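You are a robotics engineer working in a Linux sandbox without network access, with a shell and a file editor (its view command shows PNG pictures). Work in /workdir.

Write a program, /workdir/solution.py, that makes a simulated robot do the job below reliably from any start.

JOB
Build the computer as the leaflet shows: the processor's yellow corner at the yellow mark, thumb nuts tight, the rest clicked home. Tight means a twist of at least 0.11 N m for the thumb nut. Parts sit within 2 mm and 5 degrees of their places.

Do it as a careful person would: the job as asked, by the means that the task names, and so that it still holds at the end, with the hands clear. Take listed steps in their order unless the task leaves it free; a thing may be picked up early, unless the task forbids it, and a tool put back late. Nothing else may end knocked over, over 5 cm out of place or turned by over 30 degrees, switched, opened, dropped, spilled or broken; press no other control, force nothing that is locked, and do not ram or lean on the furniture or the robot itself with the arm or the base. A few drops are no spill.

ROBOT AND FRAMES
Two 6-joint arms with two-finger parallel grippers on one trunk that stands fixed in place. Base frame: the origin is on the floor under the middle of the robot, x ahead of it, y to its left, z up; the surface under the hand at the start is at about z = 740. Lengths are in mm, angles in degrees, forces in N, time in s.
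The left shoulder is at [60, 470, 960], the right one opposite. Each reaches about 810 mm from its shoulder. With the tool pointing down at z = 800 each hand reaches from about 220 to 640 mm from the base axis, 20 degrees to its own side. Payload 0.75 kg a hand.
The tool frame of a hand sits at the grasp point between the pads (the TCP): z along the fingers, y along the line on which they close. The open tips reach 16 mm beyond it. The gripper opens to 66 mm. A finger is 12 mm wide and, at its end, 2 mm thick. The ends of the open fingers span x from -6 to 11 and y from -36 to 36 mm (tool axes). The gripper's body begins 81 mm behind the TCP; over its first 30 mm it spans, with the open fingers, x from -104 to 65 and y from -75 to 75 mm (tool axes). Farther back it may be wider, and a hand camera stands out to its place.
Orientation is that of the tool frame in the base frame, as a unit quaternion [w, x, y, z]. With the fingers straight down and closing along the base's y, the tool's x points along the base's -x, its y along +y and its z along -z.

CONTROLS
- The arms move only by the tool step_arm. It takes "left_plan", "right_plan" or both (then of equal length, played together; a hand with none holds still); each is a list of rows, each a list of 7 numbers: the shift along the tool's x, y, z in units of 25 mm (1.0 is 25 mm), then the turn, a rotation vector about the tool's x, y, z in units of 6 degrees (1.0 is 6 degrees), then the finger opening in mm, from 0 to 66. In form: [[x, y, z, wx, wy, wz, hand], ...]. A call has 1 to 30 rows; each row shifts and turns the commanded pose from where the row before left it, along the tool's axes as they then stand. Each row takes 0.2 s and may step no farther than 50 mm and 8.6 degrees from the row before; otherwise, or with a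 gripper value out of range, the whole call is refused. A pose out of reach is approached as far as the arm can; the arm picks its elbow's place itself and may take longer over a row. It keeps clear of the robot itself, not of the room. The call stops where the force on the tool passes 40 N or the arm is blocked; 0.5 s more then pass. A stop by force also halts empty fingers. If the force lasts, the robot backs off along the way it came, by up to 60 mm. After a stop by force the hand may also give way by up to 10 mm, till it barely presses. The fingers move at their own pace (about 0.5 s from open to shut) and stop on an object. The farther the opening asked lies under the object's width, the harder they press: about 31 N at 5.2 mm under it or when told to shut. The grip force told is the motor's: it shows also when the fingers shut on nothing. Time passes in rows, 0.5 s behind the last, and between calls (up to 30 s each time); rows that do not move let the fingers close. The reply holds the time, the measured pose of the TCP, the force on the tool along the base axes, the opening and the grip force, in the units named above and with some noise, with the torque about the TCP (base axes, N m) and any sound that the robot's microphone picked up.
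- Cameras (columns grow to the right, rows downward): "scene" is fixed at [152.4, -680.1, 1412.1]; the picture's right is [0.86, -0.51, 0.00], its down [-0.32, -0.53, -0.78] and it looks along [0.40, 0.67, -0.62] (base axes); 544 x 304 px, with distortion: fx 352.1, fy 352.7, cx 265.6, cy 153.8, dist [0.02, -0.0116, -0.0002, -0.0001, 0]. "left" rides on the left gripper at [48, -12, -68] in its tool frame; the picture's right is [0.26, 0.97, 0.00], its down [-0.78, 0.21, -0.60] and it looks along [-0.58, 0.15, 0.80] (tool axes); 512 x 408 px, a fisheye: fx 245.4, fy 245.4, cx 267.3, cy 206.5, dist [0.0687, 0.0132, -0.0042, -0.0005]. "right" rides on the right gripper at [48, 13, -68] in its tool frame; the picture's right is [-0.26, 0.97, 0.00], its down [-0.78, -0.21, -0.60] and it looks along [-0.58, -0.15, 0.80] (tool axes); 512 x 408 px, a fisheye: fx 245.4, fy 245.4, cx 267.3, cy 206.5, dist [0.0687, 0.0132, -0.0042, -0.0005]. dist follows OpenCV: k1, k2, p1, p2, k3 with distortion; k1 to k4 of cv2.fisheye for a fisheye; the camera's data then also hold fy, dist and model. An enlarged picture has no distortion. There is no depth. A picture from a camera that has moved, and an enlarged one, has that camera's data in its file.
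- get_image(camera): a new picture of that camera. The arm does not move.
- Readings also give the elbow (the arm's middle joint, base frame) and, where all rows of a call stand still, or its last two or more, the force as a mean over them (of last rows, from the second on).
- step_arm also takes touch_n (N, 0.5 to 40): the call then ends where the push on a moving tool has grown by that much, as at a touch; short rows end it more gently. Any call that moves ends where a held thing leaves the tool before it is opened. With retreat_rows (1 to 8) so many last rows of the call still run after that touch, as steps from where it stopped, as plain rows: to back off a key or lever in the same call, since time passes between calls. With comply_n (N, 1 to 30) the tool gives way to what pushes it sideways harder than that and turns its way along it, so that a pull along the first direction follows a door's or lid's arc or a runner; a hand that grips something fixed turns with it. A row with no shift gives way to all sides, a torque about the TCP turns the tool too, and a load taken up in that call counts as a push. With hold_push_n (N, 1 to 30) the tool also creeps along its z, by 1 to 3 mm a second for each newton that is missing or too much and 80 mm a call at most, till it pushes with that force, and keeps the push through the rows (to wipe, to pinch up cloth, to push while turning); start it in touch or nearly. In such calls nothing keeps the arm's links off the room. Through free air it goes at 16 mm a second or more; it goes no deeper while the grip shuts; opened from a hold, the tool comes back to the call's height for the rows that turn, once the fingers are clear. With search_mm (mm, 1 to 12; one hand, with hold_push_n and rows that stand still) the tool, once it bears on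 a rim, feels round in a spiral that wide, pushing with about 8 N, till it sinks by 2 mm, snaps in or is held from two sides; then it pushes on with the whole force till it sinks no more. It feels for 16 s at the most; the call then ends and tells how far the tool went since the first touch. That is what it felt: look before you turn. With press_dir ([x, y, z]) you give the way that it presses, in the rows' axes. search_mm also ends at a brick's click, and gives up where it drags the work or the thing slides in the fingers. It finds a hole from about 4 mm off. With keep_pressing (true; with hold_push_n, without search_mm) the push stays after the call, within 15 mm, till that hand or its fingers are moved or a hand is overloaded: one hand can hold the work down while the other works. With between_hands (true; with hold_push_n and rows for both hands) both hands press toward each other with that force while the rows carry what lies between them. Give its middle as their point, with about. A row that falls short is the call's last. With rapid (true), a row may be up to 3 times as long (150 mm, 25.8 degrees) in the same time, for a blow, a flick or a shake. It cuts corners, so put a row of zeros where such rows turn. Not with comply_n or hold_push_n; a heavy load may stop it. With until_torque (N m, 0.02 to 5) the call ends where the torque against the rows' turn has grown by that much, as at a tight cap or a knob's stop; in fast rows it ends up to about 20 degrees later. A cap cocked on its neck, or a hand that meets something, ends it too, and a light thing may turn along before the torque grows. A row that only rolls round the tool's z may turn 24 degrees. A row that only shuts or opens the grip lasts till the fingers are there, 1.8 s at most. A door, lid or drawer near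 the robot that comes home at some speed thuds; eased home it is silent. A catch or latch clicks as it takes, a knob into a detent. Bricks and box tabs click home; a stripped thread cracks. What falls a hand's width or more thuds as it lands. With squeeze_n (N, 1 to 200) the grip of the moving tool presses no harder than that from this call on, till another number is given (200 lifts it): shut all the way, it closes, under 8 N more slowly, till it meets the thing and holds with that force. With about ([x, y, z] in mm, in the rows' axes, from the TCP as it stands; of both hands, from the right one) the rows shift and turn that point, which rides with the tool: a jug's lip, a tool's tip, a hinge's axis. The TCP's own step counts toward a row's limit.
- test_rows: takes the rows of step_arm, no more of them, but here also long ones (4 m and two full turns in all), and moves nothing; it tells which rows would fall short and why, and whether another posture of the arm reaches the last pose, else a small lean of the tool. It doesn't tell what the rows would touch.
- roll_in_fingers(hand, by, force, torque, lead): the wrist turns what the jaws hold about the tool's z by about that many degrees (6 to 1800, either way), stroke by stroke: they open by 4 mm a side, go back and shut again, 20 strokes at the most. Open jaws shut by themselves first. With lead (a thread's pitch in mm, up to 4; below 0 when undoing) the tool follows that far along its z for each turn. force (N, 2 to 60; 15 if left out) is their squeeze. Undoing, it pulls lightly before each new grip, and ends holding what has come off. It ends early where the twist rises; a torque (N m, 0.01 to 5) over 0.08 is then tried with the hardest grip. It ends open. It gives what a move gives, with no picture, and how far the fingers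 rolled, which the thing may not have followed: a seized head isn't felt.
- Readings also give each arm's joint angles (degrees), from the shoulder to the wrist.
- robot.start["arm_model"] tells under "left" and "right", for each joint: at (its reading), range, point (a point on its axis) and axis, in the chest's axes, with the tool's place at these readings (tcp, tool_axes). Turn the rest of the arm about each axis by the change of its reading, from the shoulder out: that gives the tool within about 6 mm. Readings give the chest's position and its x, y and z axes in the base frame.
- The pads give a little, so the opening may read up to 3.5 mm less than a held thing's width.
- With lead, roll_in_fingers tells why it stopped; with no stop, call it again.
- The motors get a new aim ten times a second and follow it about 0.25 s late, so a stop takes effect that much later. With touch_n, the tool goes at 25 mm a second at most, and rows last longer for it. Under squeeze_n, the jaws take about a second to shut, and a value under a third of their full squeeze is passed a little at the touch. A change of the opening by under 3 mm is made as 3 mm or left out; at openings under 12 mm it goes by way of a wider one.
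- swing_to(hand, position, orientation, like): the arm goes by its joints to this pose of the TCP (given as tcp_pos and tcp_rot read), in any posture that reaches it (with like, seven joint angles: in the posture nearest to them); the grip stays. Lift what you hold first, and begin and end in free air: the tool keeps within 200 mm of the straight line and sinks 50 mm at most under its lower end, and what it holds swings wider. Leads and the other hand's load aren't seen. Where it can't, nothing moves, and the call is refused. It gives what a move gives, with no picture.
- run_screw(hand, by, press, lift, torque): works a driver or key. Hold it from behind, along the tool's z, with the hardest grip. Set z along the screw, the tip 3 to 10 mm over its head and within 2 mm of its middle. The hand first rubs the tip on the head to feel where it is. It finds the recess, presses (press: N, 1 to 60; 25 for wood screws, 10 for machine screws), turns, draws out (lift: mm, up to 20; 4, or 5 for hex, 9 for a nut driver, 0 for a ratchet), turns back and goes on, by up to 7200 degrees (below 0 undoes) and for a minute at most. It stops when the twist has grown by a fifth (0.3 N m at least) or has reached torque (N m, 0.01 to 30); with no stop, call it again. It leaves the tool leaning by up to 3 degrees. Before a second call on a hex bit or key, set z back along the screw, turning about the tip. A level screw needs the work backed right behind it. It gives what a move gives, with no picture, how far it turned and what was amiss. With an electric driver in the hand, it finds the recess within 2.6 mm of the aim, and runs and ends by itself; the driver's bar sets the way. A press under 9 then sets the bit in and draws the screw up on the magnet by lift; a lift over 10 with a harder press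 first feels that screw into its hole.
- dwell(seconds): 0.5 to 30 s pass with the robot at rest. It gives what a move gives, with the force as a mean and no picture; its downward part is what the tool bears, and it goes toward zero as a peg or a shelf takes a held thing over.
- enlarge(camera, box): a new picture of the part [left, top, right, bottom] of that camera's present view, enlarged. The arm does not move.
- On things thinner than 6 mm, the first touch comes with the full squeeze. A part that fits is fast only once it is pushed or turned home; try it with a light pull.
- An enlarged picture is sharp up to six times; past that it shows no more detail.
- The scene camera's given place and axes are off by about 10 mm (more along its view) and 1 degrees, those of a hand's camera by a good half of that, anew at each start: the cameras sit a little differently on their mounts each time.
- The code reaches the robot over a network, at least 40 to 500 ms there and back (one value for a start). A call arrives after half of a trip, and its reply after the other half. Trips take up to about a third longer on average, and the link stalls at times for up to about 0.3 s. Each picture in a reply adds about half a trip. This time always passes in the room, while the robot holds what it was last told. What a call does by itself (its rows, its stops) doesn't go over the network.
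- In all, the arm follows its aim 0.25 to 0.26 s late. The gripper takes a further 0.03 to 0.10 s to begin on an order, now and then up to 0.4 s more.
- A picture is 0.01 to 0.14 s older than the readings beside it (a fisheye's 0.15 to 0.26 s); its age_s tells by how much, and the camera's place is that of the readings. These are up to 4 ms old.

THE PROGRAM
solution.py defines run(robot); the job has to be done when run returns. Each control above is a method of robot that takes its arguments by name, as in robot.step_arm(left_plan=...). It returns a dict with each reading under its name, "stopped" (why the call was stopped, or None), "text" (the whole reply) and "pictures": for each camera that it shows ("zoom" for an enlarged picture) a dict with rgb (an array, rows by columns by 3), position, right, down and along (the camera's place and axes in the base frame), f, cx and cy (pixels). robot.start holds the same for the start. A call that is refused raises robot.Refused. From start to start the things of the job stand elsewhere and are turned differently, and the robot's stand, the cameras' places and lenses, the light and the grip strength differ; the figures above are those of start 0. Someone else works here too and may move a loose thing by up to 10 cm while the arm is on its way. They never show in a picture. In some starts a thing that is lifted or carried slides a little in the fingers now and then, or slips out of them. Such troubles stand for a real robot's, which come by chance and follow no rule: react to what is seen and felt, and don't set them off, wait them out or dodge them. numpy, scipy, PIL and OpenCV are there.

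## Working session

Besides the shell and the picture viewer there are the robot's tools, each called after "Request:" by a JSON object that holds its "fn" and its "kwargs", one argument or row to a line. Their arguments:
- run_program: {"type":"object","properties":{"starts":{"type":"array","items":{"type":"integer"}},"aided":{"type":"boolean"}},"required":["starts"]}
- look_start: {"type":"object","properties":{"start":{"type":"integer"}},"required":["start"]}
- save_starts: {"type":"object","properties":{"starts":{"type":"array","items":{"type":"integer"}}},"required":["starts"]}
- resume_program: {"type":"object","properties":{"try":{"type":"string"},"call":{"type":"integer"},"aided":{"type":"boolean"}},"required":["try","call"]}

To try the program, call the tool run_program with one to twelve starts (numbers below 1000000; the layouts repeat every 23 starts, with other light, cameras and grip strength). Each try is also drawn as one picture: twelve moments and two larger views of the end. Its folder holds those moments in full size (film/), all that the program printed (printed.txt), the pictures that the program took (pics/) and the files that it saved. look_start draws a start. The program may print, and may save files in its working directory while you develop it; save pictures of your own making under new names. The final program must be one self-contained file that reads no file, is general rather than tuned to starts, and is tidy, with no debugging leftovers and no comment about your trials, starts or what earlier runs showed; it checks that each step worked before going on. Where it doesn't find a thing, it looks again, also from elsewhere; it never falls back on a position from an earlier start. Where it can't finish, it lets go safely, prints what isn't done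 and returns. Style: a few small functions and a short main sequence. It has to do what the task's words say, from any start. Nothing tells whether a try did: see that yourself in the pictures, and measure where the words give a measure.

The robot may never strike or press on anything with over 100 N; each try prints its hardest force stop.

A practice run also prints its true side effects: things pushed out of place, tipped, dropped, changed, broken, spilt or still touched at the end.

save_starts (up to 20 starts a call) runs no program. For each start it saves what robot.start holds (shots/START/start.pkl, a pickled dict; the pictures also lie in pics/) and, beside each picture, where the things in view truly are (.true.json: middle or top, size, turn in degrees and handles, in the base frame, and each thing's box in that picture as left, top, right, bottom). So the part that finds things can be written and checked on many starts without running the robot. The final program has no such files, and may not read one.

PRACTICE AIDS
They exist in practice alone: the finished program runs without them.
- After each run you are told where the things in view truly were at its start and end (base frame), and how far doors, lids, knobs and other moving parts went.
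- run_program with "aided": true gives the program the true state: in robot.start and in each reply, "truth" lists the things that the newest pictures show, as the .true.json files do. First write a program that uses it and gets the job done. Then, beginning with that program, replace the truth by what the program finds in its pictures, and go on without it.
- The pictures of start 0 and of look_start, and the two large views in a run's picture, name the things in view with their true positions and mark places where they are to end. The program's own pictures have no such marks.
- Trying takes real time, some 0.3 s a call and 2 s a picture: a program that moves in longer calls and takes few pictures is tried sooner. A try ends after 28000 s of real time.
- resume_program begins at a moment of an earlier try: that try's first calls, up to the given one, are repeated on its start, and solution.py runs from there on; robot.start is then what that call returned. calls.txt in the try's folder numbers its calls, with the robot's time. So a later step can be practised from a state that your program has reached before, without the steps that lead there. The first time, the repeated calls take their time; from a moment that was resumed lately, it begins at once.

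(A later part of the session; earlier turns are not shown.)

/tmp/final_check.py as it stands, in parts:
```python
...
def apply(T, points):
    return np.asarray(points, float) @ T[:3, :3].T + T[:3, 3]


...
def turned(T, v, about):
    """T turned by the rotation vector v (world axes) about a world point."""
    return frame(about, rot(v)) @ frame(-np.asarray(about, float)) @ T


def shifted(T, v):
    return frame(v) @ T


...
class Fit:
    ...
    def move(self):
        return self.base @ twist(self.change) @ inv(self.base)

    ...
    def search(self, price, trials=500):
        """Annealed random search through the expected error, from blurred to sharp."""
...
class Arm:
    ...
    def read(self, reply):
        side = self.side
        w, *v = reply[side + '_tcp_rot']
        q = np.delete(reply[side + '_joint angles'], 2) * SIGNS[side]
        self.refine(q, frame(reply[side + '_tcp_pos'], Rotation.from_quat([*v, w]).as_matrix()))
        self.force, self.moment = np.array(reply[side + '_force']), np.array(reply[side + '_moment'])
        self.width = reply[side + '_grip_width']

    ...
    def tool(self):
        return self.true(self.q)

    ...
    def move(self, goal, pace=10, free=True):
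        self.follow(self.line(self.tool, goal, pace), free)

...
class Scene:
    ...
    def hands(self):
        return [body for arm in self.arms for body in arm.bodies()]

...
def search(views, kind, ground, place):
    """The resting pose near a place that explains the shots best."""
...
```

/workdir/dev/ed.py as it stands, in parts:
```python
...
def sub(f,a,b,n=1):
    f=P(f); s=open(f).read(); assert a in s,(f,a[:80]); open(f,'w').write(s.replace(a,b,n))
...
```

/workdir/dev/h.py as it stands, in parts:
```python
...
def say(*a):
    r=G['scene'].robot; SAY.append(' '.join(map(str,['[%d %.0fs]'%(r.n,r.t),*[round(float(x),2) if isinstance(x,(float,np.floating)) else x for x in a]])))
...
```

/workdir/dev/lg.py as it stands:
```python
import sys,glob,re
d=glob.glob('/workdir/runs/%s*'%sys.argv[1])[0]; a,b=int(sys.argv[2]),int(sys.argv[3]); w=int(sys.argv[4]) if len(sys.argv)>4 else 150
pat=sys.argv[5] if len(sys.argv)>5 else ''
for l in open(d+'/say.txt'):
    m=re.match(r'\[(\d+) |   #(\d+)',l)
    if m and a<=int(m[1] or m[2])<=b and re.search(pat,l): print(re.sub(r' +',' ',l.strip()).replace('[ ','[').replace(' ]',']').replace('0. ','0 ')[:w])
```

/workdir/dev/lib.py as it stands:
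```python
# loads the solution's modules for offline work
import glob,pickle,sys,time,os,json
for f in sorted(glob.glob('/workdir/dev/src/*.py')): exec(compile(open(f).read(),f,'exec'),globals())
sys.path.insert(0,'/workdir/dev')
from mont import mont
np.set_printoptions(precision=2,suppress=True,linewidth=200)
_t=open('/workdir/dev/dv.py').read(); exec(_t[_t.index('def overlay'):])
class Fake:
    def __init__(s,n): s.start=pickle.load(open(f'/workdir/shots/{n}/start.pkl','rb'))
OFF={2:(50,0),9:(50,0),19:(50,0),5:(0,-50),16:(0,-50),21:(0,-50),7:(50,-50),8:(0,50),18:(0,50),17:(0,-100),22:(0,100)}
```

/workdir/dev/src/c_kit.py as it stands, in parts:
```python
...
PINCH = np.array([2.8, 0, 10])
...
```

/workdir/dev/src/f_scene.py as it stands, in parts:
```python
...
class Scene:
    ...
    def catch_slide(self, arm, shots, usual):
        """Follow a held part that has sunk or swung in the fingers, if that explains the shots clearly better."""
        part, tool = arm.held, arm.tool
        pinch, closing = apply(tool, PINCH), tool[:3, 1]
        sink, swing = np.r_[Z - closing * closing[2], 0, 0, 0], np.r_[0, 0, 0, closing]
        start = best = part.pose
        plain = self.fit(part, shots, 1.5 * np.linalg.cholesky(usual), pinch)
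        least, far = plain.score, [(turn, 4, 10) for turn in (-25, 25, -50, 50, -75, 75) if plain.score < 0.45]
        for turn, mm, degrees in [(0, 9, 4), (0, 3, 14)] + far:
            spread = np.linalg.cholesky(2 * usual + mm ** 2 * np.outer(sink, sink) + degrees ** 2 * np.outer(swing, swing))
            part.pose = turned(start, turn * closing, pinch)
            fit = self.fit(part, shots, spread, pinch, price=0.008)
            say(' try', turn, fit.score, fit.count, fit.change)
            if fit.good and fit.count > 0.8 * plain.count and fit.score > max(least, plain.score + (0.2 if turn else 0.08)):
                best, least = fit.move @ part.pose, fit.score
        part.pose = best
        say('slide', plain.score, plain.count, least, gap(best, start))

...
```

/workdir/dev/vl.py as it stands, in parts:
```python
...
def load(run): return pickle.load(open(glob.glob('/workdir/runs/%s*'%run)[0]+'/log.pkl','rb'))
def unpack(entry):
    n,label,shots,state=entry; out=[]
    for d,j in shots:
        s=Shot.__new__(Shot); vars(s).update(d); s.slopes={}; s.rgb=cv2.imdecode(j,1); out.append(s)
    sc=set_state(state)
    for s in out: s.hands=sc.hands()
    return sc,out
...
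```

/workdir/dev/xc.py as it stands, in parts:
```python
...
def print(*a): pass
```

View /workdir/v/a.png

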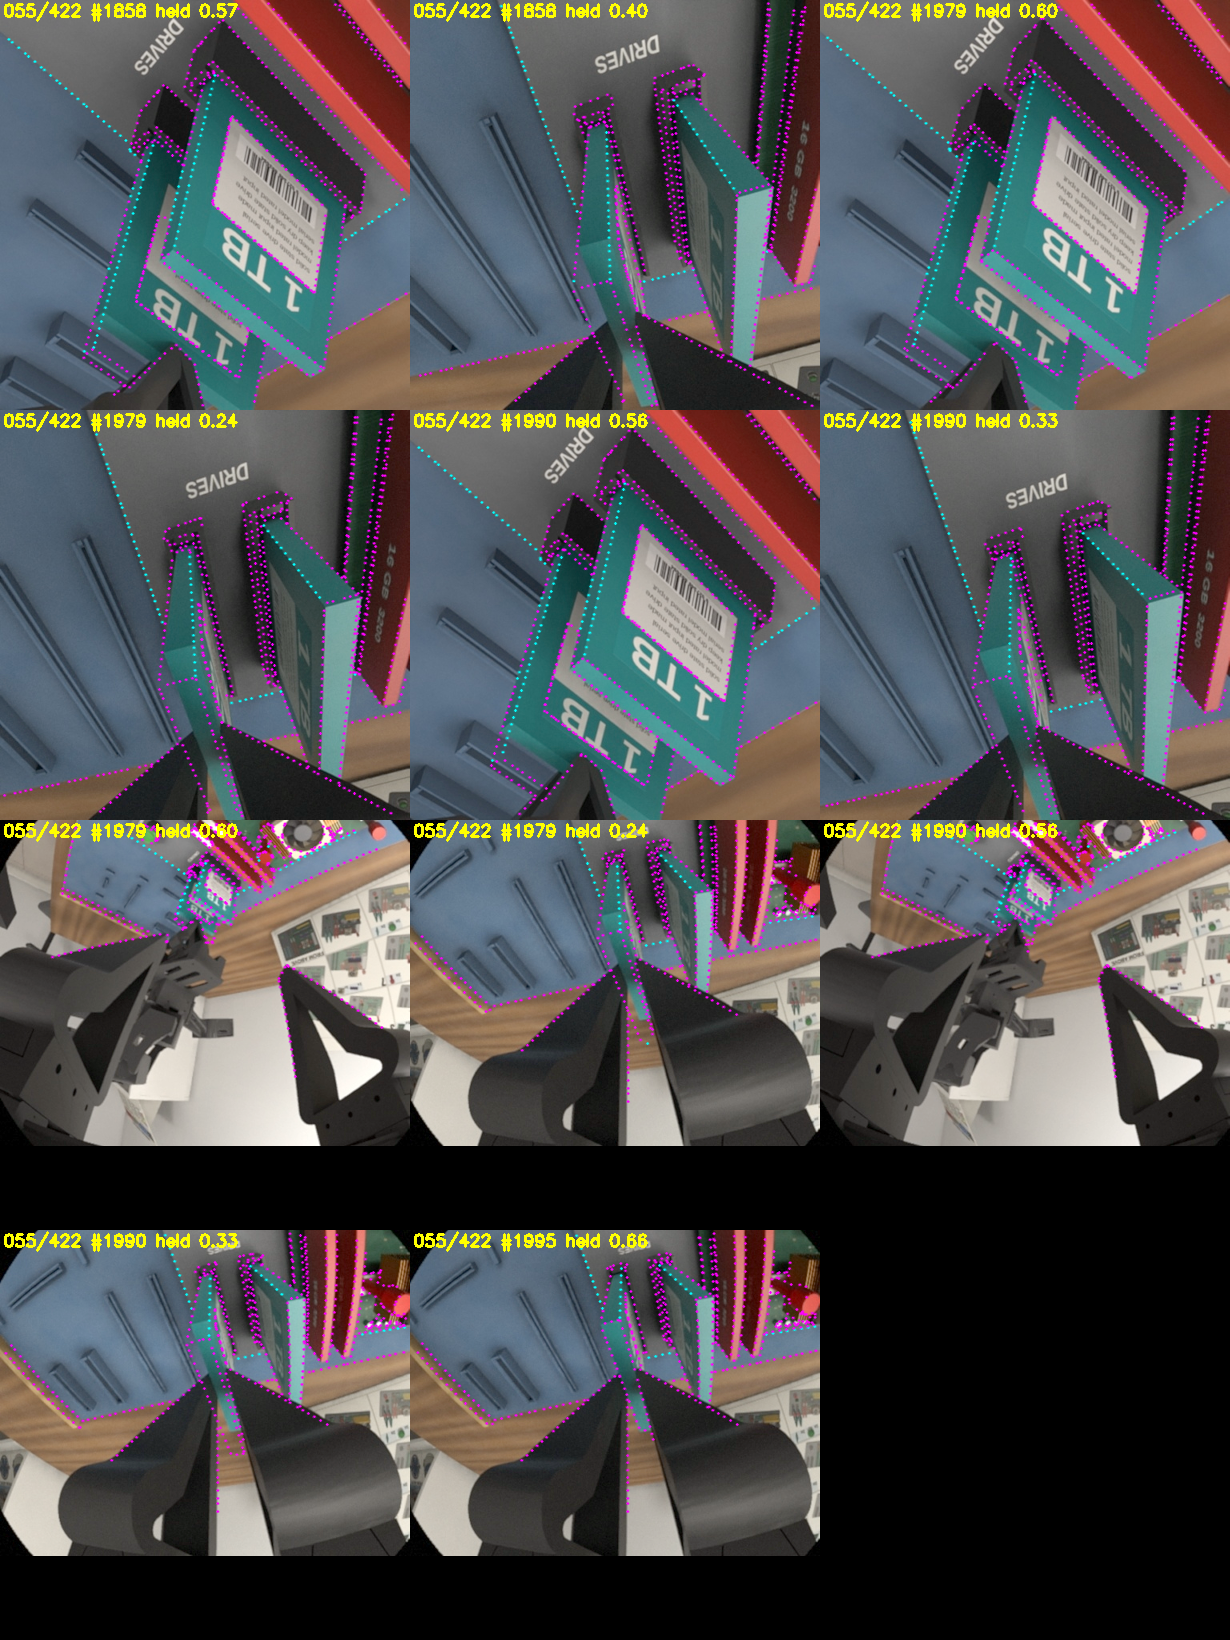

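```bash
cd /workdir/dev; cat vl.py; cat src/b_vision.py; python lg.py 055_start422 1770 1813 200 'INSTALL|pick look|gripped|sight|try|slide|travel|#|gape'
```

```text
exec(open('/workdir/dev/lib.py').read()); exec(open('/workdir/dev/h.py').read())
def load(run): return pickle.load(open(glob.glob('/workdir/runs/%s*'%run)[0]+'/log.pkl','rb'))
def unpack(entry):
    n,label,shots,state=entry; out=[]
    for d,j in shots:
        s=Shot.__new__(Shot); vars(s).update(d); s.slopes={}; s.rgb=cv2.imdecode(j,1); out.append(s)
    sc=set_state(state)
    for s in out: s.hands=sc.hands()
    return sc,out
def face(shot,origin,u,v,ur,vr,ppm,grid=5):
    a=np.arange(*ur,1/ppm); b=np.arange(*vr,1/ppm)[::-1]
    P=origin+a[None,:,None]*u+b[:,None,None]*v
    im=cv2.remap(shot.rgb[:,:,::-1].copy(),shot.project(P).astype(np.float32),None,cv2.INTER_CUBIC)
    im=(255*(im/255.)**.65).astype(np.uint8)
    for x in np.arange(np.ceil(ur[0]/grid)*grid,ur[1],grid):
        c=int(round((x-ur[0])*ppm)); im[::6,min(c,im.shape[1]-1)]=(0,255,255); cv2.putText(im,'%g'%x,(c-8,11),0,.38,(255,255,255),1,cv2.LINE_AA)
    for y in np.arange(np.ceil(vr[0]/grid)*grid,vr[1],grid):
        r=len(b)-1-int(round((y-vr[0])*ppm)); im[r,::6]=(0,255,255); cv2.putText(im,'%g'%y,(0,r+4),0,.38,(255,255,255),1,cv2.LINE_AA)
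    return im
def side(shot,origin,ur,vr,ppm,grid=5):
    d=origin-shot.pose[:3,3]; return face(shot,origin,unit(np.cross(d,Z)),Z,ur,vr,ppm,grid)
# ---------------------------------------------------------------- pictures and model fitting

def tone(rgb):
    """Colours on a scale on which shade and colour cast are mere offsets."""
    return np.log(np.asarray(rgb, np.float32) + 18)


class Shot:
    """A picture and the pose of the camera that took it."""

    def __init__(self, picture, pose, hands=()):
        self.rgb, self.pose, self.hands = picture['rgb'], pose, list(hands)
        self.size = np.array(self.rgb.shape[1::-1])
        self.f = np.array([picture['f'], picture.get('fy', picture['f'])])
        self.c = np.array([picture['cx'], picture['cy']]) - 0.5
        self.model = picture.get('model')
        self.k = picture.get('dist')
        self.slopes = {}

    def bend(self, a):
        """Distorted radius in focal lengths at an angle from the axis."""
        if self.model == 'fisheye':
            return a * (1 + sum(k * a ** (2 * i + 2) for i, k in enumerate(self.k)))
        r = np.tan(np.minimum(a, 1.4))
        return r * (1 + self.k[0] * r ** 2 + self.k[1] * np.minimum(r, 1.2) ** 4) if self.model else r

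    def project(self, points):
        q = apply(inv(self.pose), points)
        r = np.maximum(np.hypot(q[..., 0], q[..., 1]), 1e-9)
        a = np.minimum(np.arctan2(r, q[..., 2]), 1.6)
        return q[..., :2] * (self.bend(a) / r)[..., None] * self.f + self.c

    def rays(self, pixels):
        q = (pixels - self.c) / self.f
        r = np.maximum(np.linalg.norm(q, axis=-1), 1e-9)
        table = np.linspace(0, 1.4, 1500)
        a = np.interp(r, self.bend(table), table)
        return np.concatenate([q * (np.sin(a) / r)[..., None], np.cos(a)[..., None]], -1) @ self.pose[:3, :3].T

    def inside(self, pixels, margin=4):
        ok = ((pixels > margin) & (pixels < self.size - 1 - margin)).all(-1)
        if self.model == 'fisheye':
            ok &= np.linalg.norm(pixels - self.c, axis=-1) < 1.1 * self.f[0] - margin
        return ok

    def slope(self, blur):
        """Colour gradients along x and y, scaled to the height of a step."""
        if blur not in self.slopes:
            smooth = cv2.GaussianBlur(tone(self.rgb), (0, 0), blur)
            gain = 2.5 * np.hypot(blur, 1) / 8
            self.slopes[blur] = np.dstack([cv2.Sobel(smooth, -1, 1, 0, scale=gain),
                                           cv2.Sobel(smooth, -1, 0, 1, scale=gain)])
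        return self.slopes[blur]


def lookup(image, pixels):
    flat = pixels.reshape(len(pixels), -1, 2).astype(np.float32)
    parts = [cv2.remap(image[..., i:i + 3], flat, None, cv2.INTER_LINEAR) for i in range(0, image.shape[2], 3)]
    return np.concatenate(parts, -1).reshape(*pixels.shape[:-1], -1)


class Edges:
    """The edges of some bodies that a shot should show, with the colour step across each."""

    def __init__(self, shot, bodies, others, gap=5.0):
        self.shot = shot
        eye = shot.pose[:3, 3]
        found = [self.facing(body, gap) for body in bodies]
        points, tangents, weight = (np.concatenate(part) for part in zip(*found))
        pixels = shot.project(points)
        along = unit(shot.project(points + 0.1 * tangents) - pixels)
        across = along[:, ::-1] * [-1, 1]
        n, distance = len(points), np.linalg.norm(points - eye, axis=1)
        sides = [shot.rays(pixels + side * across) for side in (1.2, -1.2)]
        depth, index, normal, colour = cast(bodies + others, eye, np.vstack([unit(points - eye), *sides]))
        ok = (depth[:n] > distance - 0.4) & (np.minimum(depth[n:2 * n], depth[2 * n:]) > distance * 0.96 - 2)
        tones = tone(np.nan_to_num(colour[n:], nan=120))
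        step = tones[:n] - tones[n:]
        size = np.linalg.norm(step, axis=1)
        known = (index[n:2 * n] >= 0) & (index[2 * n:] >= 0)
        crease = (normal[n:2 * n] * normal[2 * n:]).sum(1) < 0.8
        signed = size > np.where(known, 0.4, 1.2)
        ok &= signed | ((crease | (size > 0.15)) & (np.maximum(tones[:n], tones[n:]).max(1) > 4.0))
        self.points, self.pixels, self.across = points[ok], pixels[ok], across[ok]
        self.step, self.signed = unit(step)[ok].astype(np.float32), signed[ok]
        self.weight = (weight * np.where(signed, np.minimum(size, 1), 0.3))[ok]

    def facing(self, body, gap):
        """Samples of one body that face the camera, thinned to a gap in pixels."""
        shot, rows = self.shot, body.shape.samples
        view = apply(inv(body.pose), shot.pose[:3, 3]) - rows[:, :3]
        front = [(view * rows[:, k:k + 3]).sum(1) > 0 for k in (6, 9)]
        sharp = (rows[:, 6:9] * rows[:, 9:12]).sum(1) < 0.8
        rows = rows[(front[0] != front[1]) | (front[0] & sharp)]
        points, tangents = apply(body.pose, rows[:, :3]), rows[:, 3:6] @ body.pose[:3, :3].T
        pixels = shot.project(points)
        length = np.linalg.norm(shot.project(points + tangents * rows[:, 12:13]) - pixels, axis=1)
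        total = np.cumsum(np.minimum(length, gap) * shot.inside(pixels)) // gap
        keep = np.diff(total, prepend=0) > 0
        return points[keep], tangents[keep], rows[keep, 13]

    def motion(self, base):
        """Pixel motion of the samples per unit of each of the six pose changes in the base frame."""
        local = apply(inv(base), self.points)
        moves = [self.shot.project(apply(base @ twist(0.05 * d), local)) for d in np.eye(6)]
        return (np.stack(moves, -1) - self.pixels[..., None]) / 0.05

    def response(self, pixels, blur, some=slice(None)):
        """How well the picture at these pixels (samples by trials) looks like each edge, from 0 to 1."""
        g = lookup(self.shot.slope(blur), pixels)
        across, step = self.across[some, None].astype(np.float32), self.step[some, None]
        normal = g[..., :3] * across[..., :1] + g[..., 3:] * across[..., 1:]
        skew = np.linalg.norm(g[..., :3] * across[..., 1:] - g[..., 3:] * across[..., :1], axis=-1)
        size = np.linalg.norm(normal, axis=-1)
        match = (normal * step).sum(-1)
        match = np.where(self.signed[some, None], match - 0.4 * np.sqrt(np.maximum(size ** 2 - match ** 2, 0)), size)
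        match = np.maximum(match - 0.7 * skew, 0)
        return match / (match + 0.25)

    def measure(self, reach, blur):
        """Offset to the best edge nearby along each sample's normal, and its strength."""
        offsets = np.arange(-reach, reach + 0.1, 0.5)
        score = self.response(self.pixels[:, None] + offsets[:, None] * self.across[:, None], blur)
        peak = (score[:, 1:-1] >= score[:, :-2]) & (score[:, 1:-1] > score[:, 2:])
        best = (score[:, 1:-1] * peak * np.exp(-0.7 * (offsets[1:-1] / reach) ** 2)).argmax(1)
        rows = np.arange(len(best))
        a, b, c = (score[rows, best + k] for k in range(3))
        exact = offsets[best + 1] + 0.25 * np.clip((c - a) / np.maximum(2 * b - a - c, 1e-6), -1, 1)
        return exact, b * peak[rows, best] * (b > 0.15)


class Fit:
    """The rigid move that lays some bodies onto their edges in the shots.

    `spread` gives the expected error (mm and degrees) along and about the axes of `base`:
    six numbers, or the square root of a covariance matrix. A move that large costs `price` in score.
    """

    def __init__(self, shots, bodies, others, base, spread, search=True, price=0.002):
        self.shots, self.bodies, self.others = shots, bodies, others
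        self.base, self.spread = base, np.diag(spread) if np.ndim(spread) == 1 else spread
        self.change, self.score, self.count = np.zeros(6), 0.0, 0
        self.doubt = self.spread @ self.spread.T
        if search:
            self.search(price)
        for reach, blur in ((5, 1.3), (3, 0.9)):
            self.refine(reach, blur)

    @property
    def move(self):
        return self.base @ twist(self.change) @ inv(self.base)

    @property
    def good(self):
        return self.score > 0.4 and self.count > 12

    def edges(self, gap):
        bodies = [Body(b.shape, self.move @ b.pose) for b in self.bodies]
        found = [Edges(shot, bodies, self.others, gap) for shot in self.shots]
        return [e for e in found if len(e.points) > 3]

    def search(self, price, trials=500):
        """Annealed random search through the expected error, from blurred to sharp."""
        rng = np.random.default_rng(0)
        sets = []
        for e in self.edges(5):
            some = rng.permutation(len(e.points))[:400 // len(self.shots)]
            sets.append((e, some, e.motion(self.base)[some] @ self.spread))
        if not sets:
            return
        motion = np.concatenate([m for _, _, m in sets])
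        metric = np.einsum('nij,nik->jk', motion, motion) / len(motion)
        wide = np.sqrt(np.trace(metric))
        pool, blurs = np.zeros((1, 6)), [b for b in (9, 6, 6, 4, 4, 2.5, 2.5, 1.3) if b < max(0.5 * wide, 3)]
        for k, blur in enumerate(blurs):
            scatter = np.linalg.cholesky(np.linalg.inv(np.eye(6) + (k > 0) * metric / blur ** 2))
            count = trials * (1 if k else 4)
            pool = np.vstack([pool, pool[rng.integers(len(pool), size=count)] + rng.normal(size=(count, 6)) @ scatter.T])
            score = sum(e.weight[some] @ e.response(e.pixels[some, None] + np.einsum('nij,tj->nti', m, pool), blur, some)
                        for e, some, m in sets) / sum(e.weight[some].sum() for e, some, _ in sets)
            pool = pool[np.argsort(price * (pool ** 2).sum(1) - score)[:24 if k < 3 else 8]]
        self.change = self.spread @ pool[0]

    def refine(self, reach, blur):
        """Robust least squares on the distances to the nearest matching edges."""
        found = self.edges(4)
        if not found:
            self.score, self.count = 0.0, 0
            return
        base = self.base @ twist(self.change)
        J = np.vstack([np.einsum('ni,nij->nj', e.across, e.motion(base)) for e in found])
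        offset, strength = (np.concatenate(part) for part in zip(*(e.measure(reach, blur) for e in found)))
        weight = np.concatenate([e.weight for e in found])
        prior, d = np.linalg.inv(self.spread @ self.spread.T), np.zeros(6)
        for scale in np.geomspace(0.6 * reach, 0.25 * reach, 6):
            w = weight * strength / (1 + ((offset - J @ d) / scale) ** 2) ** 2
            information = J.T @ (J * w[:, None]) + prior
            d = np.linalg.solve(information, J.T @ (w * offset) - prior @ self.change)
        self.change = untwist(twist(self.change) @ twist(d))
        good = (np.abs(offset - J @ d) < 1.3) & (strength > 0)
        self.score, self.count = (weight * good).sum() / weight.sum(), int(good.sum())
        self.doubt = np.linalg.inv(information)


def hue(rgb):
    """Colour without its brightness."""
    t = tone(rgb)
    return t - t.mean(-1, keepdims=True)
[1774 3791s] pick look 0.56 [0 -0.31 0.21 0.36 0.71 0.09]
[1778 3796s] pick look 0.61 [-0.01 -0.1 0.12 -0.22 0.04 -0.11]
[1780 3800s] gripped 5.8 [-0.42 -0.46 0.23 -0.05 -0.11 0.13] [-0.4 0.3 5.2]
[1781 3802s] travel right drive 116.48 236.48 150.74
[1790 3813s] try 0 0.43 451 [1.82 0.22 0.5 -0.03 -1.72 -0.22]
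[1790 3813s] try 0 0.42 448 [1.82 0.19 0.48 -0.02 -1.72 -0.25]
[1790 3813s] try -25 0.35 312 [1.28 1.26 1.16 -1.63 22.33 -0.23]
[1790 3813s] try 25 0.27 293 [2.36 0 0.77 0.6 -19.47 -0.79]
[1790 3813s] try -50 0.19 99 [-0.48 1.09 -4.83 -1.23 2.55 0.3]
[1790 3813s] try 50 0.14 132 [0.91 1.31 0.33 0.3 0.36 -1.77]
[1790 3813s] try -75 0.14 100 [3.01 1.16 1.63 0.48 -6.48 -0.36]
[1790 3813s] try 75 0.19 164 [2.66 1.69 -3.29 -1.35 -0.66 -0.76]
[1790 3813s] slide 0.42 449 0.42 [0 0 0 0 0 0.]
[1790 3813s] sight True [np.True_, np.True_] [-1.03 -0.8 43.93 1.04 -0.5 -0.48] [-2.07 -0.13 -0.18 -1.56 1.04 0.49]
[1801 3830s] try 0 0.45 367 [-0.57 0.49 0.45 -3.8 0.77 -1.14]
[1801 3830s] try 0 0.45 363 [-0.56 0.58 0.51 -4.08 0.65 -0.97]
[1801 3830s] try -25 0.19 153 [0.73 -0.66 1.04 0.15 10.62 -0.06]
[1801 3830s] try 25 0.24 217 [2.31 0.07 0.72 -1.76 -16.66 1.01]
[1801 3830s] try -50 0.21 109 [1.19 1.32 -5.05 -1.34 4.07 0.25]
[1801 3830s] try 50 0.13 129 [-0.82 0.9 0.45 -0.87 -2.97 -0.2]
[1801 3830s] try -75 0.15 99 [2.53 0.44 -4.03 -0.75 -0.65 -0.26]
[1801 3830s] try 75 0.13 104 [1.92 1.23 -5.66 -1.57 -8.92 -0.89]
[1801 3830s] slide 0.41 401 0.41 [0 0 0 0 0 0.]
[1801 3830s] sight True [np.True_, np.True_] [-0.34 -0.42 37.91 -2.59 0.47 -0.15] [-1.59 0.18 -0.15 1.66 -0.54 0.93]
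[1812 3847s] try 0 0.44 427 [0.5 0.14 0.76 -0.78 0.17 -0.45]
[1812 3847s] try 0 0.42 408 [0.47 0.22 0.81 -0.93 0.11 -0.41]
[1812 3847s] try -25 0.29 232 [-2.24 1.37 2.03 -2.65 20.75 0.54]
[1812 3847s] try 25 0.28 268 [1.73 0.11 0.95 0.02 -16.48 -0.93]
[1812 3847s] try -50 0.2 81 [4.33 0.88 -0.69 -1.17 0.21 -0.27]
[1812 3847s] try 50 0.11 102 [1.97 0.92 -1.66 -1.24 -2.79 -1.56]
[1812 3847s] try -75 0.17 99 [1.62 0.84 -3.31 -1.94 1.79 -0.03]
[1812 3847s] try 75 0.13 101 [2.18 1.29 -1.96 -1.89 -2.67 -1.38]
[1812 3847s] slide 0.44 428 0.44 [0 0 0 0 0 0.]
[1812 3847s] sight True [np.True_, np.True_] [-0.22 1.29 29.29 1.24 0.72 0.47] [-2.12 0.06 -0.76 0.14 -0.9 0.33]
```

```bash
cd /workdir/dev; cat > t104.py <<'EOF'
__name__='x'; exec(open('/workdir/dev/vl.py').read())
import sys
L=load(sys.argv[1]); lo,hi=int(sys.argv[2]),int(sys.argv[3])
held=[e for e in L if e[1].startswith('held') and lo<=e[0]<=hi]
calls=sorted({e[0] for e in held})
for c in calls:
    es=[e for e in held if e[0]==c]
    shots=[]
    for e in es:
        sc,s=unpack(e); shots+=s
    for s in shots: s.hands=sc.hands()
    arm=[a for a in sc.arms if a.held]
    if not arm: continue
    arm=arm[0]; part=arm.held; tool=arm.tool
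    pinch, axes = apply(tool, PINCH), np.kron(np.eye(2), tool[:3, :3]) * [1.5, 0.6, 1.5, 0.8, 2, 0.8]
    usual=axes@axes.T; closing=tool[:3,1]
    sink, swing = np.r_[Z - closing * closing[2], 0, 0, 0], np.r_[0, 0, 0, closing]
    start=part.pose
    plain=sc.fit(part,shots,1.5*np.linalg.cholesky(usual),pinch)
    out=[]
    for d in (7,14,21):
        spread=np.linalg.cholesky(2*usual+3**2*np.outer(sink,sink)+4**2*np.outer(swing,swing))
        part.pose=shifted(start,-d*sink[:3])
        fit=sc.fit(part,shots,spread,pinch,price=0.008)
        out.append('%.2f/%d dz %.1f'%(fit.score,fit.count,(fit.move@part.pose)[2,3]-start[2,3]))
    print(c,part.kind.name,len(shots),'plain %.2f/%d'%(plain.score,plain.count),out)
EOF
python t104.py 055_start422 1700 2000
```

```text
1727 drive 4 plain 0.72/573 ['0.72/571 dz 0.0', '0.72/572 dz 0.0', '0.46/414 dz -17.0']
1735 drive 4 plain 0.73/607 ['0.73/607 dz 0.1', '0.52/448 dz -7.8', '0.44/367 dz -16.6']
1790 drive 4 plain 0.42/482 ['0.66/606 dz -15.4', '0.66/603 dz -15.4', '0.66/603 dz -15.4']
1801 drive 4 plain 0.46/372 ['0.46/364 dz -8.7', '0.56/456 dz -14.0', '0.59/465 dz -15.0']
1812 drive 4 plain 0.44/425 ['0.44/396 dz -9.8', '0.64/531 dz -15.4', '0.64/532 dz -15.4']
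1822 drive 4 plain 0.45/465 ['0.68/614 dz -15.3', '0.67/595 dz -15.3', '0.67/601 dz -15.3']
1858 drive 4 plain 0.48/498 ['0.56/470 dz -12.6', '0.70/610 dz -15.5', '0.70/609 dz -15.5']
1868 drive 4 plain 0.42/425 ['0.47/471 dz -9.7', '0.68/636 dz -15.2', '0.68/639 dz -15.2']
1879 drive 4 plain 0.43/352 ['0.59/474 dz -15.4', '0.68/590 dz -15.1', '0.67/584 dz -15.1']
1889 drive 4 plain 0.48/485 ['0.42/368 dz -7.6', '0.68/560 dz -15.6', '0.68/556 dz -15.6']
1934 drive 4 plain 0.43/453 ['0.69/603 dz -15.2', '0.70/610 dz -15.2', '0.69/599 dz -15.2']
1979 drive 4 plain 0.41/341 ['0.51/380 dz -10.0', '0.65/506 dz -15.4', '0.57/401 dz -16.5']
1990 drive 4 plain 0.44/456 ['0.75/660 dz -15.3', '0.74/656 dz -15.3', '0.75/661 dz -15.3']
1995 drive 2 plain 0.64/285 ['0.67/294 dz -2.6', '0.63/271 dz -3.4', '0.64/271 dz -5.7']
```

```bash
cd /workdir/runs; python - <<'EOF'
import glob,re
import numpy as np
for f in sorted(glob.glob('05[0-5]_*/say.txt')+glob.glob('04[6-9]_*/say.txt')):
    name=None
    for l in open(f):
        m=re.search(r'INSTALL (\D+?) (left|right)',l)
        if m: name=m.group(1)
        m=re.search(r'\[(\d+) \d+s\] slide ([\d.]+) (\d+) ([\d.]+) \[(.*)\]',l)
        if m:
            v=np.array([float(x) for x in m.group(5).split()])
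            if np.abs(v).max()>3: print(f[:12],m.group(1),name,m.group(2),m.group(3),m.group(4),v.round(0))
EOF
```

```text
052_start395 1573 drive 0.42 569 0.75 [  1.   1. -10.   0.  -0.  -0.]
052_start397 1611 drive 0.4 400 0.74 [  1.   0. -14.   0.  -1.  -0.]
052_start403 792 thumb nut 0.2 100 0.53 [  7. -13.   4. -18.  -9.   0.]
052_start412 1400 memory stick 0.68 624 0.78 [ 1. -1.  0. -3. -1.  0.]
052_start413 1411 memory stick 0.16 90 0.72 [ 5.  1. 16.  1. -3.  1.]
052_start413 1774 memory stick 0.38 220 0.73 [ 3.  0.  9.  2. -2. -1.]
052_start413 2008 graphics card 0.6 427 0.79 [-1.  9. -5.  6.  1.  0.]
052_start413 2286 graphics card 0.56 210 0.73 [-0.  3. -3.  3.  1.  0.]
052_start413 2937 graphics card 0.64 235 0.73 [-0.  6.  1.  5.  1.  0.]
055_start419 1708 drive 0.65 659 0.76 [ 1.  1. -7.  1. -1. -0.]
055_start422 1608 graphics card 0.43 275 0.72 [-1.  0. -8.  1.  1.  1.]
055_start422 1995 drive 0.22 63 0.55 [ -6.   3. -13.   2.   3.  -0.]
055_start424 1382 graphics card 0.39 327 0.57 [ 2.  2.  5.  1. -1.  2.]
055_start430 663 cooler 0.45 574 0.55 [-0.  1. -9.  2.  0.  0.]
055_start430 1533 graphics card 0.42 324 0.63 [ 0. -0. -7.  1. -0. -0.]
055_start431 1679 sound card 0.37 281 0.69 [  0.   1. -15.   1.  -0.   0.]
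```

```bash
cd /workdir/dev; cat > t105.py <<'EOF'
__name__='x'; exec(open('/workdir/dev/vl.py').read())
import sys
for run in sys.argv[1:]:
    L=load(run)
    held=[e for e in L if e[1].startswith('held')]
    calls=sorted({e[0] for e in held}); n=0
    for c in calls:
        es=[e for e in held if e[0]==c]
        shots=[]
        for e in es:
            sc,s=unpack(e); shots+=s
        for s in shots: s.hands=sc.hands()
        arm=[a for a in sc.arms if a.held]
        if not arm: continue
        arm=arm[0]; part=arm.held; tool=arm.tool
        pinch, axes = apply(tool, PINCH), np.kron(np.eye(2), tool[:3, :3]) * [1.5, 0.6, 1.5, 0.8, 2, 0.8]
        usual=axes@axes.T; closing=tool[:3,1]
        sink, swing = np.r_[Z - closing * closing[2], 0, 0, 0], np.r_[0, 0, 0, closing]
        start=part.pose
        plain=sc.fit(part,shots,1.5*np.linalg.cholesky(usual),pinch)
        out=[]; flag=False; n+=1
        for d in (13,-10):
            spread=np.linalg.cholesky(2*usual+4**2*np.outer(sink,sink)+4**2*np.outer(swing,swing))
            part.pose=shifted(start,-d*sink[:3])
            fit=sc.fit(part,shots,spread,pinch,price=0.008)
            dz=(fit.move@part.pose)[2,3]-start[2,3]
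            out.append('%.2f/%d dz %.1f'%(fit.score,fit.count,dz))
            flag|= fit.good and fit.count>0.8*plain.count and fit.score>plain.score-0.02 and abs(dz)>3
        if flag or plain.score<0.5: print(run,c,part.kind.name,len(shots),'plain %.2f/%d'%(plain.score,plain.count),out,'FLAG'*int(flag),flush=True)
    print(run,n,'sights')
EOF
(python t105.py 055_start415 055_start416 055_start417 055_start419 055_start421 > o1.txt &  python t105.py 055_start424 055_start428 055_start430 055_start431 055_start432 055_start434 > o2.txt; wait); cat o1.txt o2.txt
```

```text
055_start415 626 cooler 4 plain 0.47/712 ['0.46/654 dz 0.3', '0.47/670 dz 0.2'] 
055_start415 666 cooler 4 plain 0.50/686 ['0.44/607 dz -0.3', '0.43/616 dz 1.0'] 
055_start415 724 thumb nut 4 plain 0.49/189 ['0.47/184 dz -0.1', '0.52/202 dz 0.9'] 
055_start415 1645 power button 4 plain 0.49/138 ['0.31/65 dz -17.7', '0.26/71 dz 5.8'] 
055_start415 45 sights
055_start416 614 cooler 4 plain 0.42/612 ['0.43/625 dz 0.1', '0.49/752 dz 0.4'] 
055_start416 47 sights
055_start417 629 cooler 4 plain 0.44/674 ['0.42/645 dz 0.3', '0.44/670 dz 0.3'] 
055_start417 660 cooler 4 plain 0.47/689 ['0.48/759 dz 0.0', '0.49/762 dz 0.1'] 
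055_start417 47 sights
055_start419 44 sights
055_start421 48 sights
055_start424 553 cooler 4 plain 0.50/745 ['0.48/728 dz 0.1', '0.48/725 dz 0.1'] 
055_start424 1457 power button 4 plain 0.50/139 ['0.18/50 dz -14.2', '0.49/136 dz -0.1'] 
055_start424 1465 power button 4 plain 0.48/140 ['0.31/62 dz -16.8', '0.48/135 dz 0.1'] 
055_start424 45 sights
055_start428 584 cooler 4 plain 0.49/736 ['0.50/745 dz 0.4', '0.45/615 dz 1.3'] 
055_start428 595 cooler 4 plain 0.50/770 ['0.50/795 dz 0.1', '0.50/796 dz -0.1'] 
055_start428 45 sights
055_start430 1612 power button 4 plain 0.46/141 ['0.45/137 dz 0.0', '0.22/54 dz 10.8'] 
055_start430 1619 power button 4 plain 0.47/130 ['0.29/61 dz -17.2', '0.51/134 dz 1.0'] 
055_start430 46 sights
055_start431 978 cooler 4 plain 0.41/585 ['0.41/574 dz -1.3', '0.41/578 dz 0.1'] 
055_start431 45 sights
055_start432 105 thumb nut 2 plain 0.75/180 ['0.75/180 dz -3.2', '0.74/181 dz -3.3'] FLAG
055_start432 694 cooler 4 plain 0.40/607 ['0.41/605 dz -0.8', '0.37/544 dz 0.9'] 
055_start432 1294 memory stick 4 plain 0.50/372 ['0.53/395 dz 0.5', '0.52/384 dz 0.0'] 
055_start432 48 sights
055_start434 658 cooler 4 plain 0.40/616 ['0.39/582 dz -0.6', '0.41/620 dz -0.1'] 
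055_start434 44 sights
```

```bash
cd /workdir/dev; python - <<'EOF'
from ed import *
sub('f_scene',"""        least, far = plain.score, [(turn, 4, 10) for turn in (-25, 25, -50, 50, -75, 75) if plain.score < 0.45]
        for turn, mm, degrees in [(0, 9, 4), (0, 3, 14)] + far:
""","""        least, guesses = plain.score, [(0, 0, 9, 4), (0, 0, 3, 14)]
        guesses += [(sunk, 0, 4, 4) for sunk in (13, -10) if plain.score < 0.62]
        guesses += [(0, turn, 4, 10) for turn in (-25, 25, -50, 50, -75, 75) if plain.score < 0.45]
        for sunk, turn, mm, degrees in guesses:
""")
sub('f_scene',"part.pose = turned(start, turn * closing, pinch)","part.pose = shifted(turned(start, turn * closing, pinch), -sunk * sink[:3])")
sub('f_scene',"say(' try', turn,","say(' try', sunk, turn,")
EOF
cat ed.py; cat src/i_screw.py; grep -n "guesses" src/f_scene.py
```

```text
import os
def P(f): return '/workdir/dev/src/'+f if os.path.exists('/workdir/dev/src/'+f) else '/workdir/dev/'+f
def sub(f,a,b,n=1):
    f=P(f); s=open(f).read(); assert a in s,(f,a[:80]); open(f,'w').write(s.replace(a,b,n))
def cut(f,a,b,new):
    f=P(f); s=open(f).read(); i=s.index(a); j=s.index(b,i+1) if b else len(s); open(f,'w').write(s[:i]+new+s[j:])


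# ---------------------------------------------------------------- thumb nuts

PITCH, RUN, STRIDE = 0.8, 4.7, 7


def plan_strokes(scene, nut, seat):
    """The hand, and the longest sweep of grasps round a nut's head that it can make clockwise."""
    best = (0,)
    for arm, tilt, roll in product(scene.arms, (0, 15, 25, 35, 45, 55, 65), (0, 180)):
        R = [aimed(azimuth, tilt, roll) for azimuth in range(180, -360, -STRIDE)]
        tools = [frame(seat[:3, 3] + 37 * Z - turn @ PINCH, turn) for turn in R]
        sweep = []
        for tool, margin in zip(tools, [min(arm.margin(tool), arm.margin(shifted(tool, 20 * Z))) for tool in tools]):
            fits = margin > 2 and room(scene, arm, tool, 32, {nut: seat}) > 1
            smooth = sweep and np.abs(arm.solve(tool) - arm.solve(sweep[-1])).max() < 5 * STRIDE
            sweep = (sweep + [tool] if smooth else [tool]) if fits else []
            worth = min(len(sweep), 26) - tilt / 30
            if worth > best[0]:
                best = worth, arm, sweep[-26:]
    return best[1:]


def stroke(arm, sweep, careful):
    """Go back round a nut with open fingers and turn it through a sweep; tells the twist, or None if they slip on it."""
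    now = np.argmin([np.linalg.norm(gap(tool, arm.tool)[3:]) for tool in sweep])
    back = [arm.solve(tool) for tool in sweep[now::-1]]
    arm.follow(back + back[-1:], opening=32)
    say(' start', arm.miss(sweep[0], PINCH))
    if careful or np.linalg.norm(arm.miss(sweep[0], PINCH)) > 2.5:
        arm.settle(sweep[0], within=(1, 1.5, 2))
    try:
        arm.follow([arm.solve(shifted(tool, -Z)) for tool in sweep + sweep[-1:]], False, opening=0)
    except Slip:
        say('slip', arm.moment, arm.width)
        arm.grip(32)
        arm.regain()
        return None
    say(arm.miss(sweep[-1], PINCH), arm.moment, arm.force, arm.width)
    if arm.width < 10 or np.linalg.norm(arm.miss(sweep[-1], PINCH)) > 12:
        raise Trouble('the thumb nut is not on its stud')
    return arm.moment[2]


def screw(scene, nut, seat, height, host):
    """Turn a nut down its stud, stroke by stroke, until it has twice been too stiff for the fingers."""
    arm, sweep = plan_strokes(scene, nut, seat)
    say('strokes', arm.side, len(sweep) * STRIDE, angle(sweep[0][:3, 2], -Z), height)
    arm.opening = 32
    travel(scene, arm, shifted(sweep[len(sweep) // 2], 30 * Z))
    scene.look(arm, nut.middle, 35, host=host)
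    arm.move(shifted(sweep[len(sweep) // 2], height * Z), 5)
    stiff = []
    while height > -6 and sum(stiff[-8:]) < 2:
        torque = stroke(arm, [shifted(tool, max(0, height) * Z) for tool in sweep], len(stiff) < 2)
        height -= PITCH * STRIDE * (len(sweep) - 1) / 360 * (0.2 if torque is None else 1)
        stiff.append(torque is None or height < 0.5 and torque > 0.17 + 0.008 * height)
    arm.grip(32)
    arm.move(shifted(arm.tool, 30 * Z), 6)
    return arm, sum(stiff[-8:]) > 1, heightTraceback (most recent call last):
  File "<stdin>", line 2, in <module>
  File "/workdir/dev/ed.py", line 4, in sub
    f=P(f); s=open(f).read(); assert a in s,(f,a[:80]); open(f,'w').write(s.replace(a,b,n))
              ~~~~^^^
FileNotFoundError: [Errno 2] No such file or directory: '/workdir/dev/f_scene'
```

```bash
cd /workdir/dev; for a in "421 944" "422 1000" "428 901" "430 488" "431 723"; do set -- $a; echo == $1; python lg.py 055_start$1 $(($2-14)) $(($2+25)) 170 '^(?!.*(locate|travel| try ))' | tail -22; done
```

```text
== 421
[930 1943s] start [-2.89 -1.02 -4.77]
[936 1952s] [-1.3 0.74 -1.01] [-0.03 0.11 0.05] [-7.8 -7.5 1.8] 16.6
[937 1957s] start [-2.75 -1.51 -5.72]
[944 1967s] [-2.32 -6.57 -14.09] [-0.04 -0.02 0.04] [-1.7 -3. 4.4] 0.0
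[944 1967s] TROUBLE the thumb nut is not on its stud
[954 1989s] build 0.78 [-1.34 -1.34 -0.07 -0.06 -0.07 -0.44] [-14.04 -9.9 0 0 0 20.13]
[956 1991s] build 0.77 [0.06 0.17 0.16 -0.03 -0.08 -0.02] [-14.01 -9.76 0 0 0 20.11]
[961 1996s] spot thumb nut 0.15
[961 1996s] study 0.66 [68.17 19.93 56.61] [0 0.01 1.] 21.68
== 422
[992 2405s] [-0.34 3.05 -1.73] [0.05 0.03 0.14] [-9. 4.2 4.1] 16.3
[993 2412s] start [-2.08 3.54 -0.6]
[1000 2425s] [0.52 10.73 -6.74] [-0.01 0.06 0.01] [-5. 0.8 4.8] 15.4
[1000 2425s] TROUBLE the thumb nut is not on its stud
[1008 2440s] build 0.78 [0.05 0.54 -0.61 -0.05 0 0.36] [-0.4 2.18 0 0 0 1.21]
[1010 2442s] build 0.77 [-0.03 0.03 -0.28 -0.02 -0.03 -0.01] [-0.45 2.29 0 0 0 1.21]
[1015 2448s] spot thumb nut 0.08
[1015 2448s] study 0.61 [84.56 107.79 57.69] [-0.03 0 1.] -81.98
[1023 2469s] spot thumb nut 0.21
[1023 2469s] reconsider [1. 0.99 0.19 -0.11 -0.14 -0.23] [1. 1. -1. -0.01 -0.04 0.04]
[1023 2469s] reconsider [1.02 1.01 0.29] [1. 1. -1.]
[1023 2469s] study 0.73 [84.55 107.77 56.54] [-0 -0 1.] -76.86
[1023 2469s] strokes left 140 35.0 1.54
== 428
[893 2291s] [-1.1 1.79 -8.56] [0.05 0.11 0.06] [-11.5 7.2 7.3] 16.2
[894 2297s] start [-2.21 1.96 -3.31]
[901 2311s] [-1.44 10.28 -13.24] [0.06 -0.04 0.04] [-4.9 1.9 6.9] 0.0
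[901 2311s] TROUBLE the thumb nut is not on its stud
[908 2326s] build 0.78 [-0.08 0.6 -0.06 0 -0.04 0.18] [-37.61 41.49 0 0 0 3.09]
[910 2328s] build 0.79 [0.09 0.03 0.06 -0.02 -0.03 0.01] [-37.54 41.5 0 0 0 3.1]
[915 2335s] spot thumb nut 0.14
[915 2335s] study 0.69 [43.89 149.48 59.46] [-0.01 0.01 1.] -51.5
[920 2348s] spot thumb nut 0.26
[920 2348s] reconsider [0.87 0.86 0.34 0.09 0.12 0.02] [1. 1. -1. -0.04 0.04 0.01]
[920 2348s] reconsider [0.87 0.84 0.31] [1. 1. -1.]
[920 2348s] study 0.54 [44.03 149.44 58.57] [0 -0 1.] -49.66
[925 2368s] spot thumb nut 0.29
[925 2368s] reconsider [0.99 0.98 0.58 0.06 -0.02 -0.35] [1. 1. -0.99 -0.04 0.04 0.05]
[925 2368s] reconsider [0.99 0.98 0.44] [1. 1. -1.]
[925 2368s] study 0.54 [43.95 150.32 57.19] [-0 0.01 1.] -47.65
== 430
[480 1184s] [5.08 4.75 1.2] [0.13 0.02 0.04] [-10.9 4.4 1.4] 16.0
[481 1190s] start [-1.4 0.98 -3.5]
[488 1203s] [-7.04 0.46 -6.15] [0 -0.04 0.01] [-0.2 0.3 1.5] 0.0
[488 1203s] TROUBLE the thumb nut is not on its stud
[495 1216s] build 0.78 [-2.83 -0.2 0.01 -0 -0.06 0.6] [-2.76 36.15 0 0 0 10.52]
[497 1218s] build 0.77 [0 0.1 -0.03 -0.01 -0.05 0.05] [-2.75 36.21 0 0 0 10.56]
[502 1225s] spot thumb nut -0.08
[502 1225s] study 0.69 [105.93 189.72 42.43] [0 0.01 1.] -10.93
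[508 1236s] spot thumb nut 0.29
[508 1236s] reconsider [1.19 1.22 0.32 -0.22 -0.17 -0.23] [1. 1. -1. 0.02 -0.02 -0.02]
[508 1236s] reconsider [1.23 1.21 0.33] [1. 1. -1.]
[508 1236s] study 0.74 [105.69 188.66 43.79] [0 -0 1.] 145.15
[508 1236s] strokes left 112 35.0 3.49
== 431
[715 1694s] [9.49 -6.08 3.85] [0.09 0.09 0.14] [-8. -5.1 3.] 16.4
[716 1698s] start [4.04 1.15 3.24]
[723 1710s] [9.62 -6.04 4.15] [0.07 0.14 0.2] [-4. -1.9 -0.3] 16.4
[723 1710s] TROUBLE the thumb nut is not on its stud
[735 1738s] build 0.7 [-3.57 3.88 0.47 -0.01 0.01 2.01] [-23.73 -22.29 0 0 0 2.79]
[737 1741s] build 0.71 [-0.33 0.16 0.46 -0.02 0.02 0.01] [-24.03 -22.24 0 0 0 2.78]
[742 1748s] spot thumb nut -0.44
[742 1748s] found 0.33 [104.92 131.32 21.46] [0.12 -0.46 0.88]
[742 1748s] study 0.43 [104.9 132.98 24.12] [0.05 -0.44 0.9] -83.55
[747 1759s] spot thumb nut -0.36
[747 1759s] found 0.28 [104.4 113.44 42.06] [0 -0.01 1.]
[747 1759s] study 0.79 [104.32 113.31 41.59] [0 -0 1.] -6.14
```

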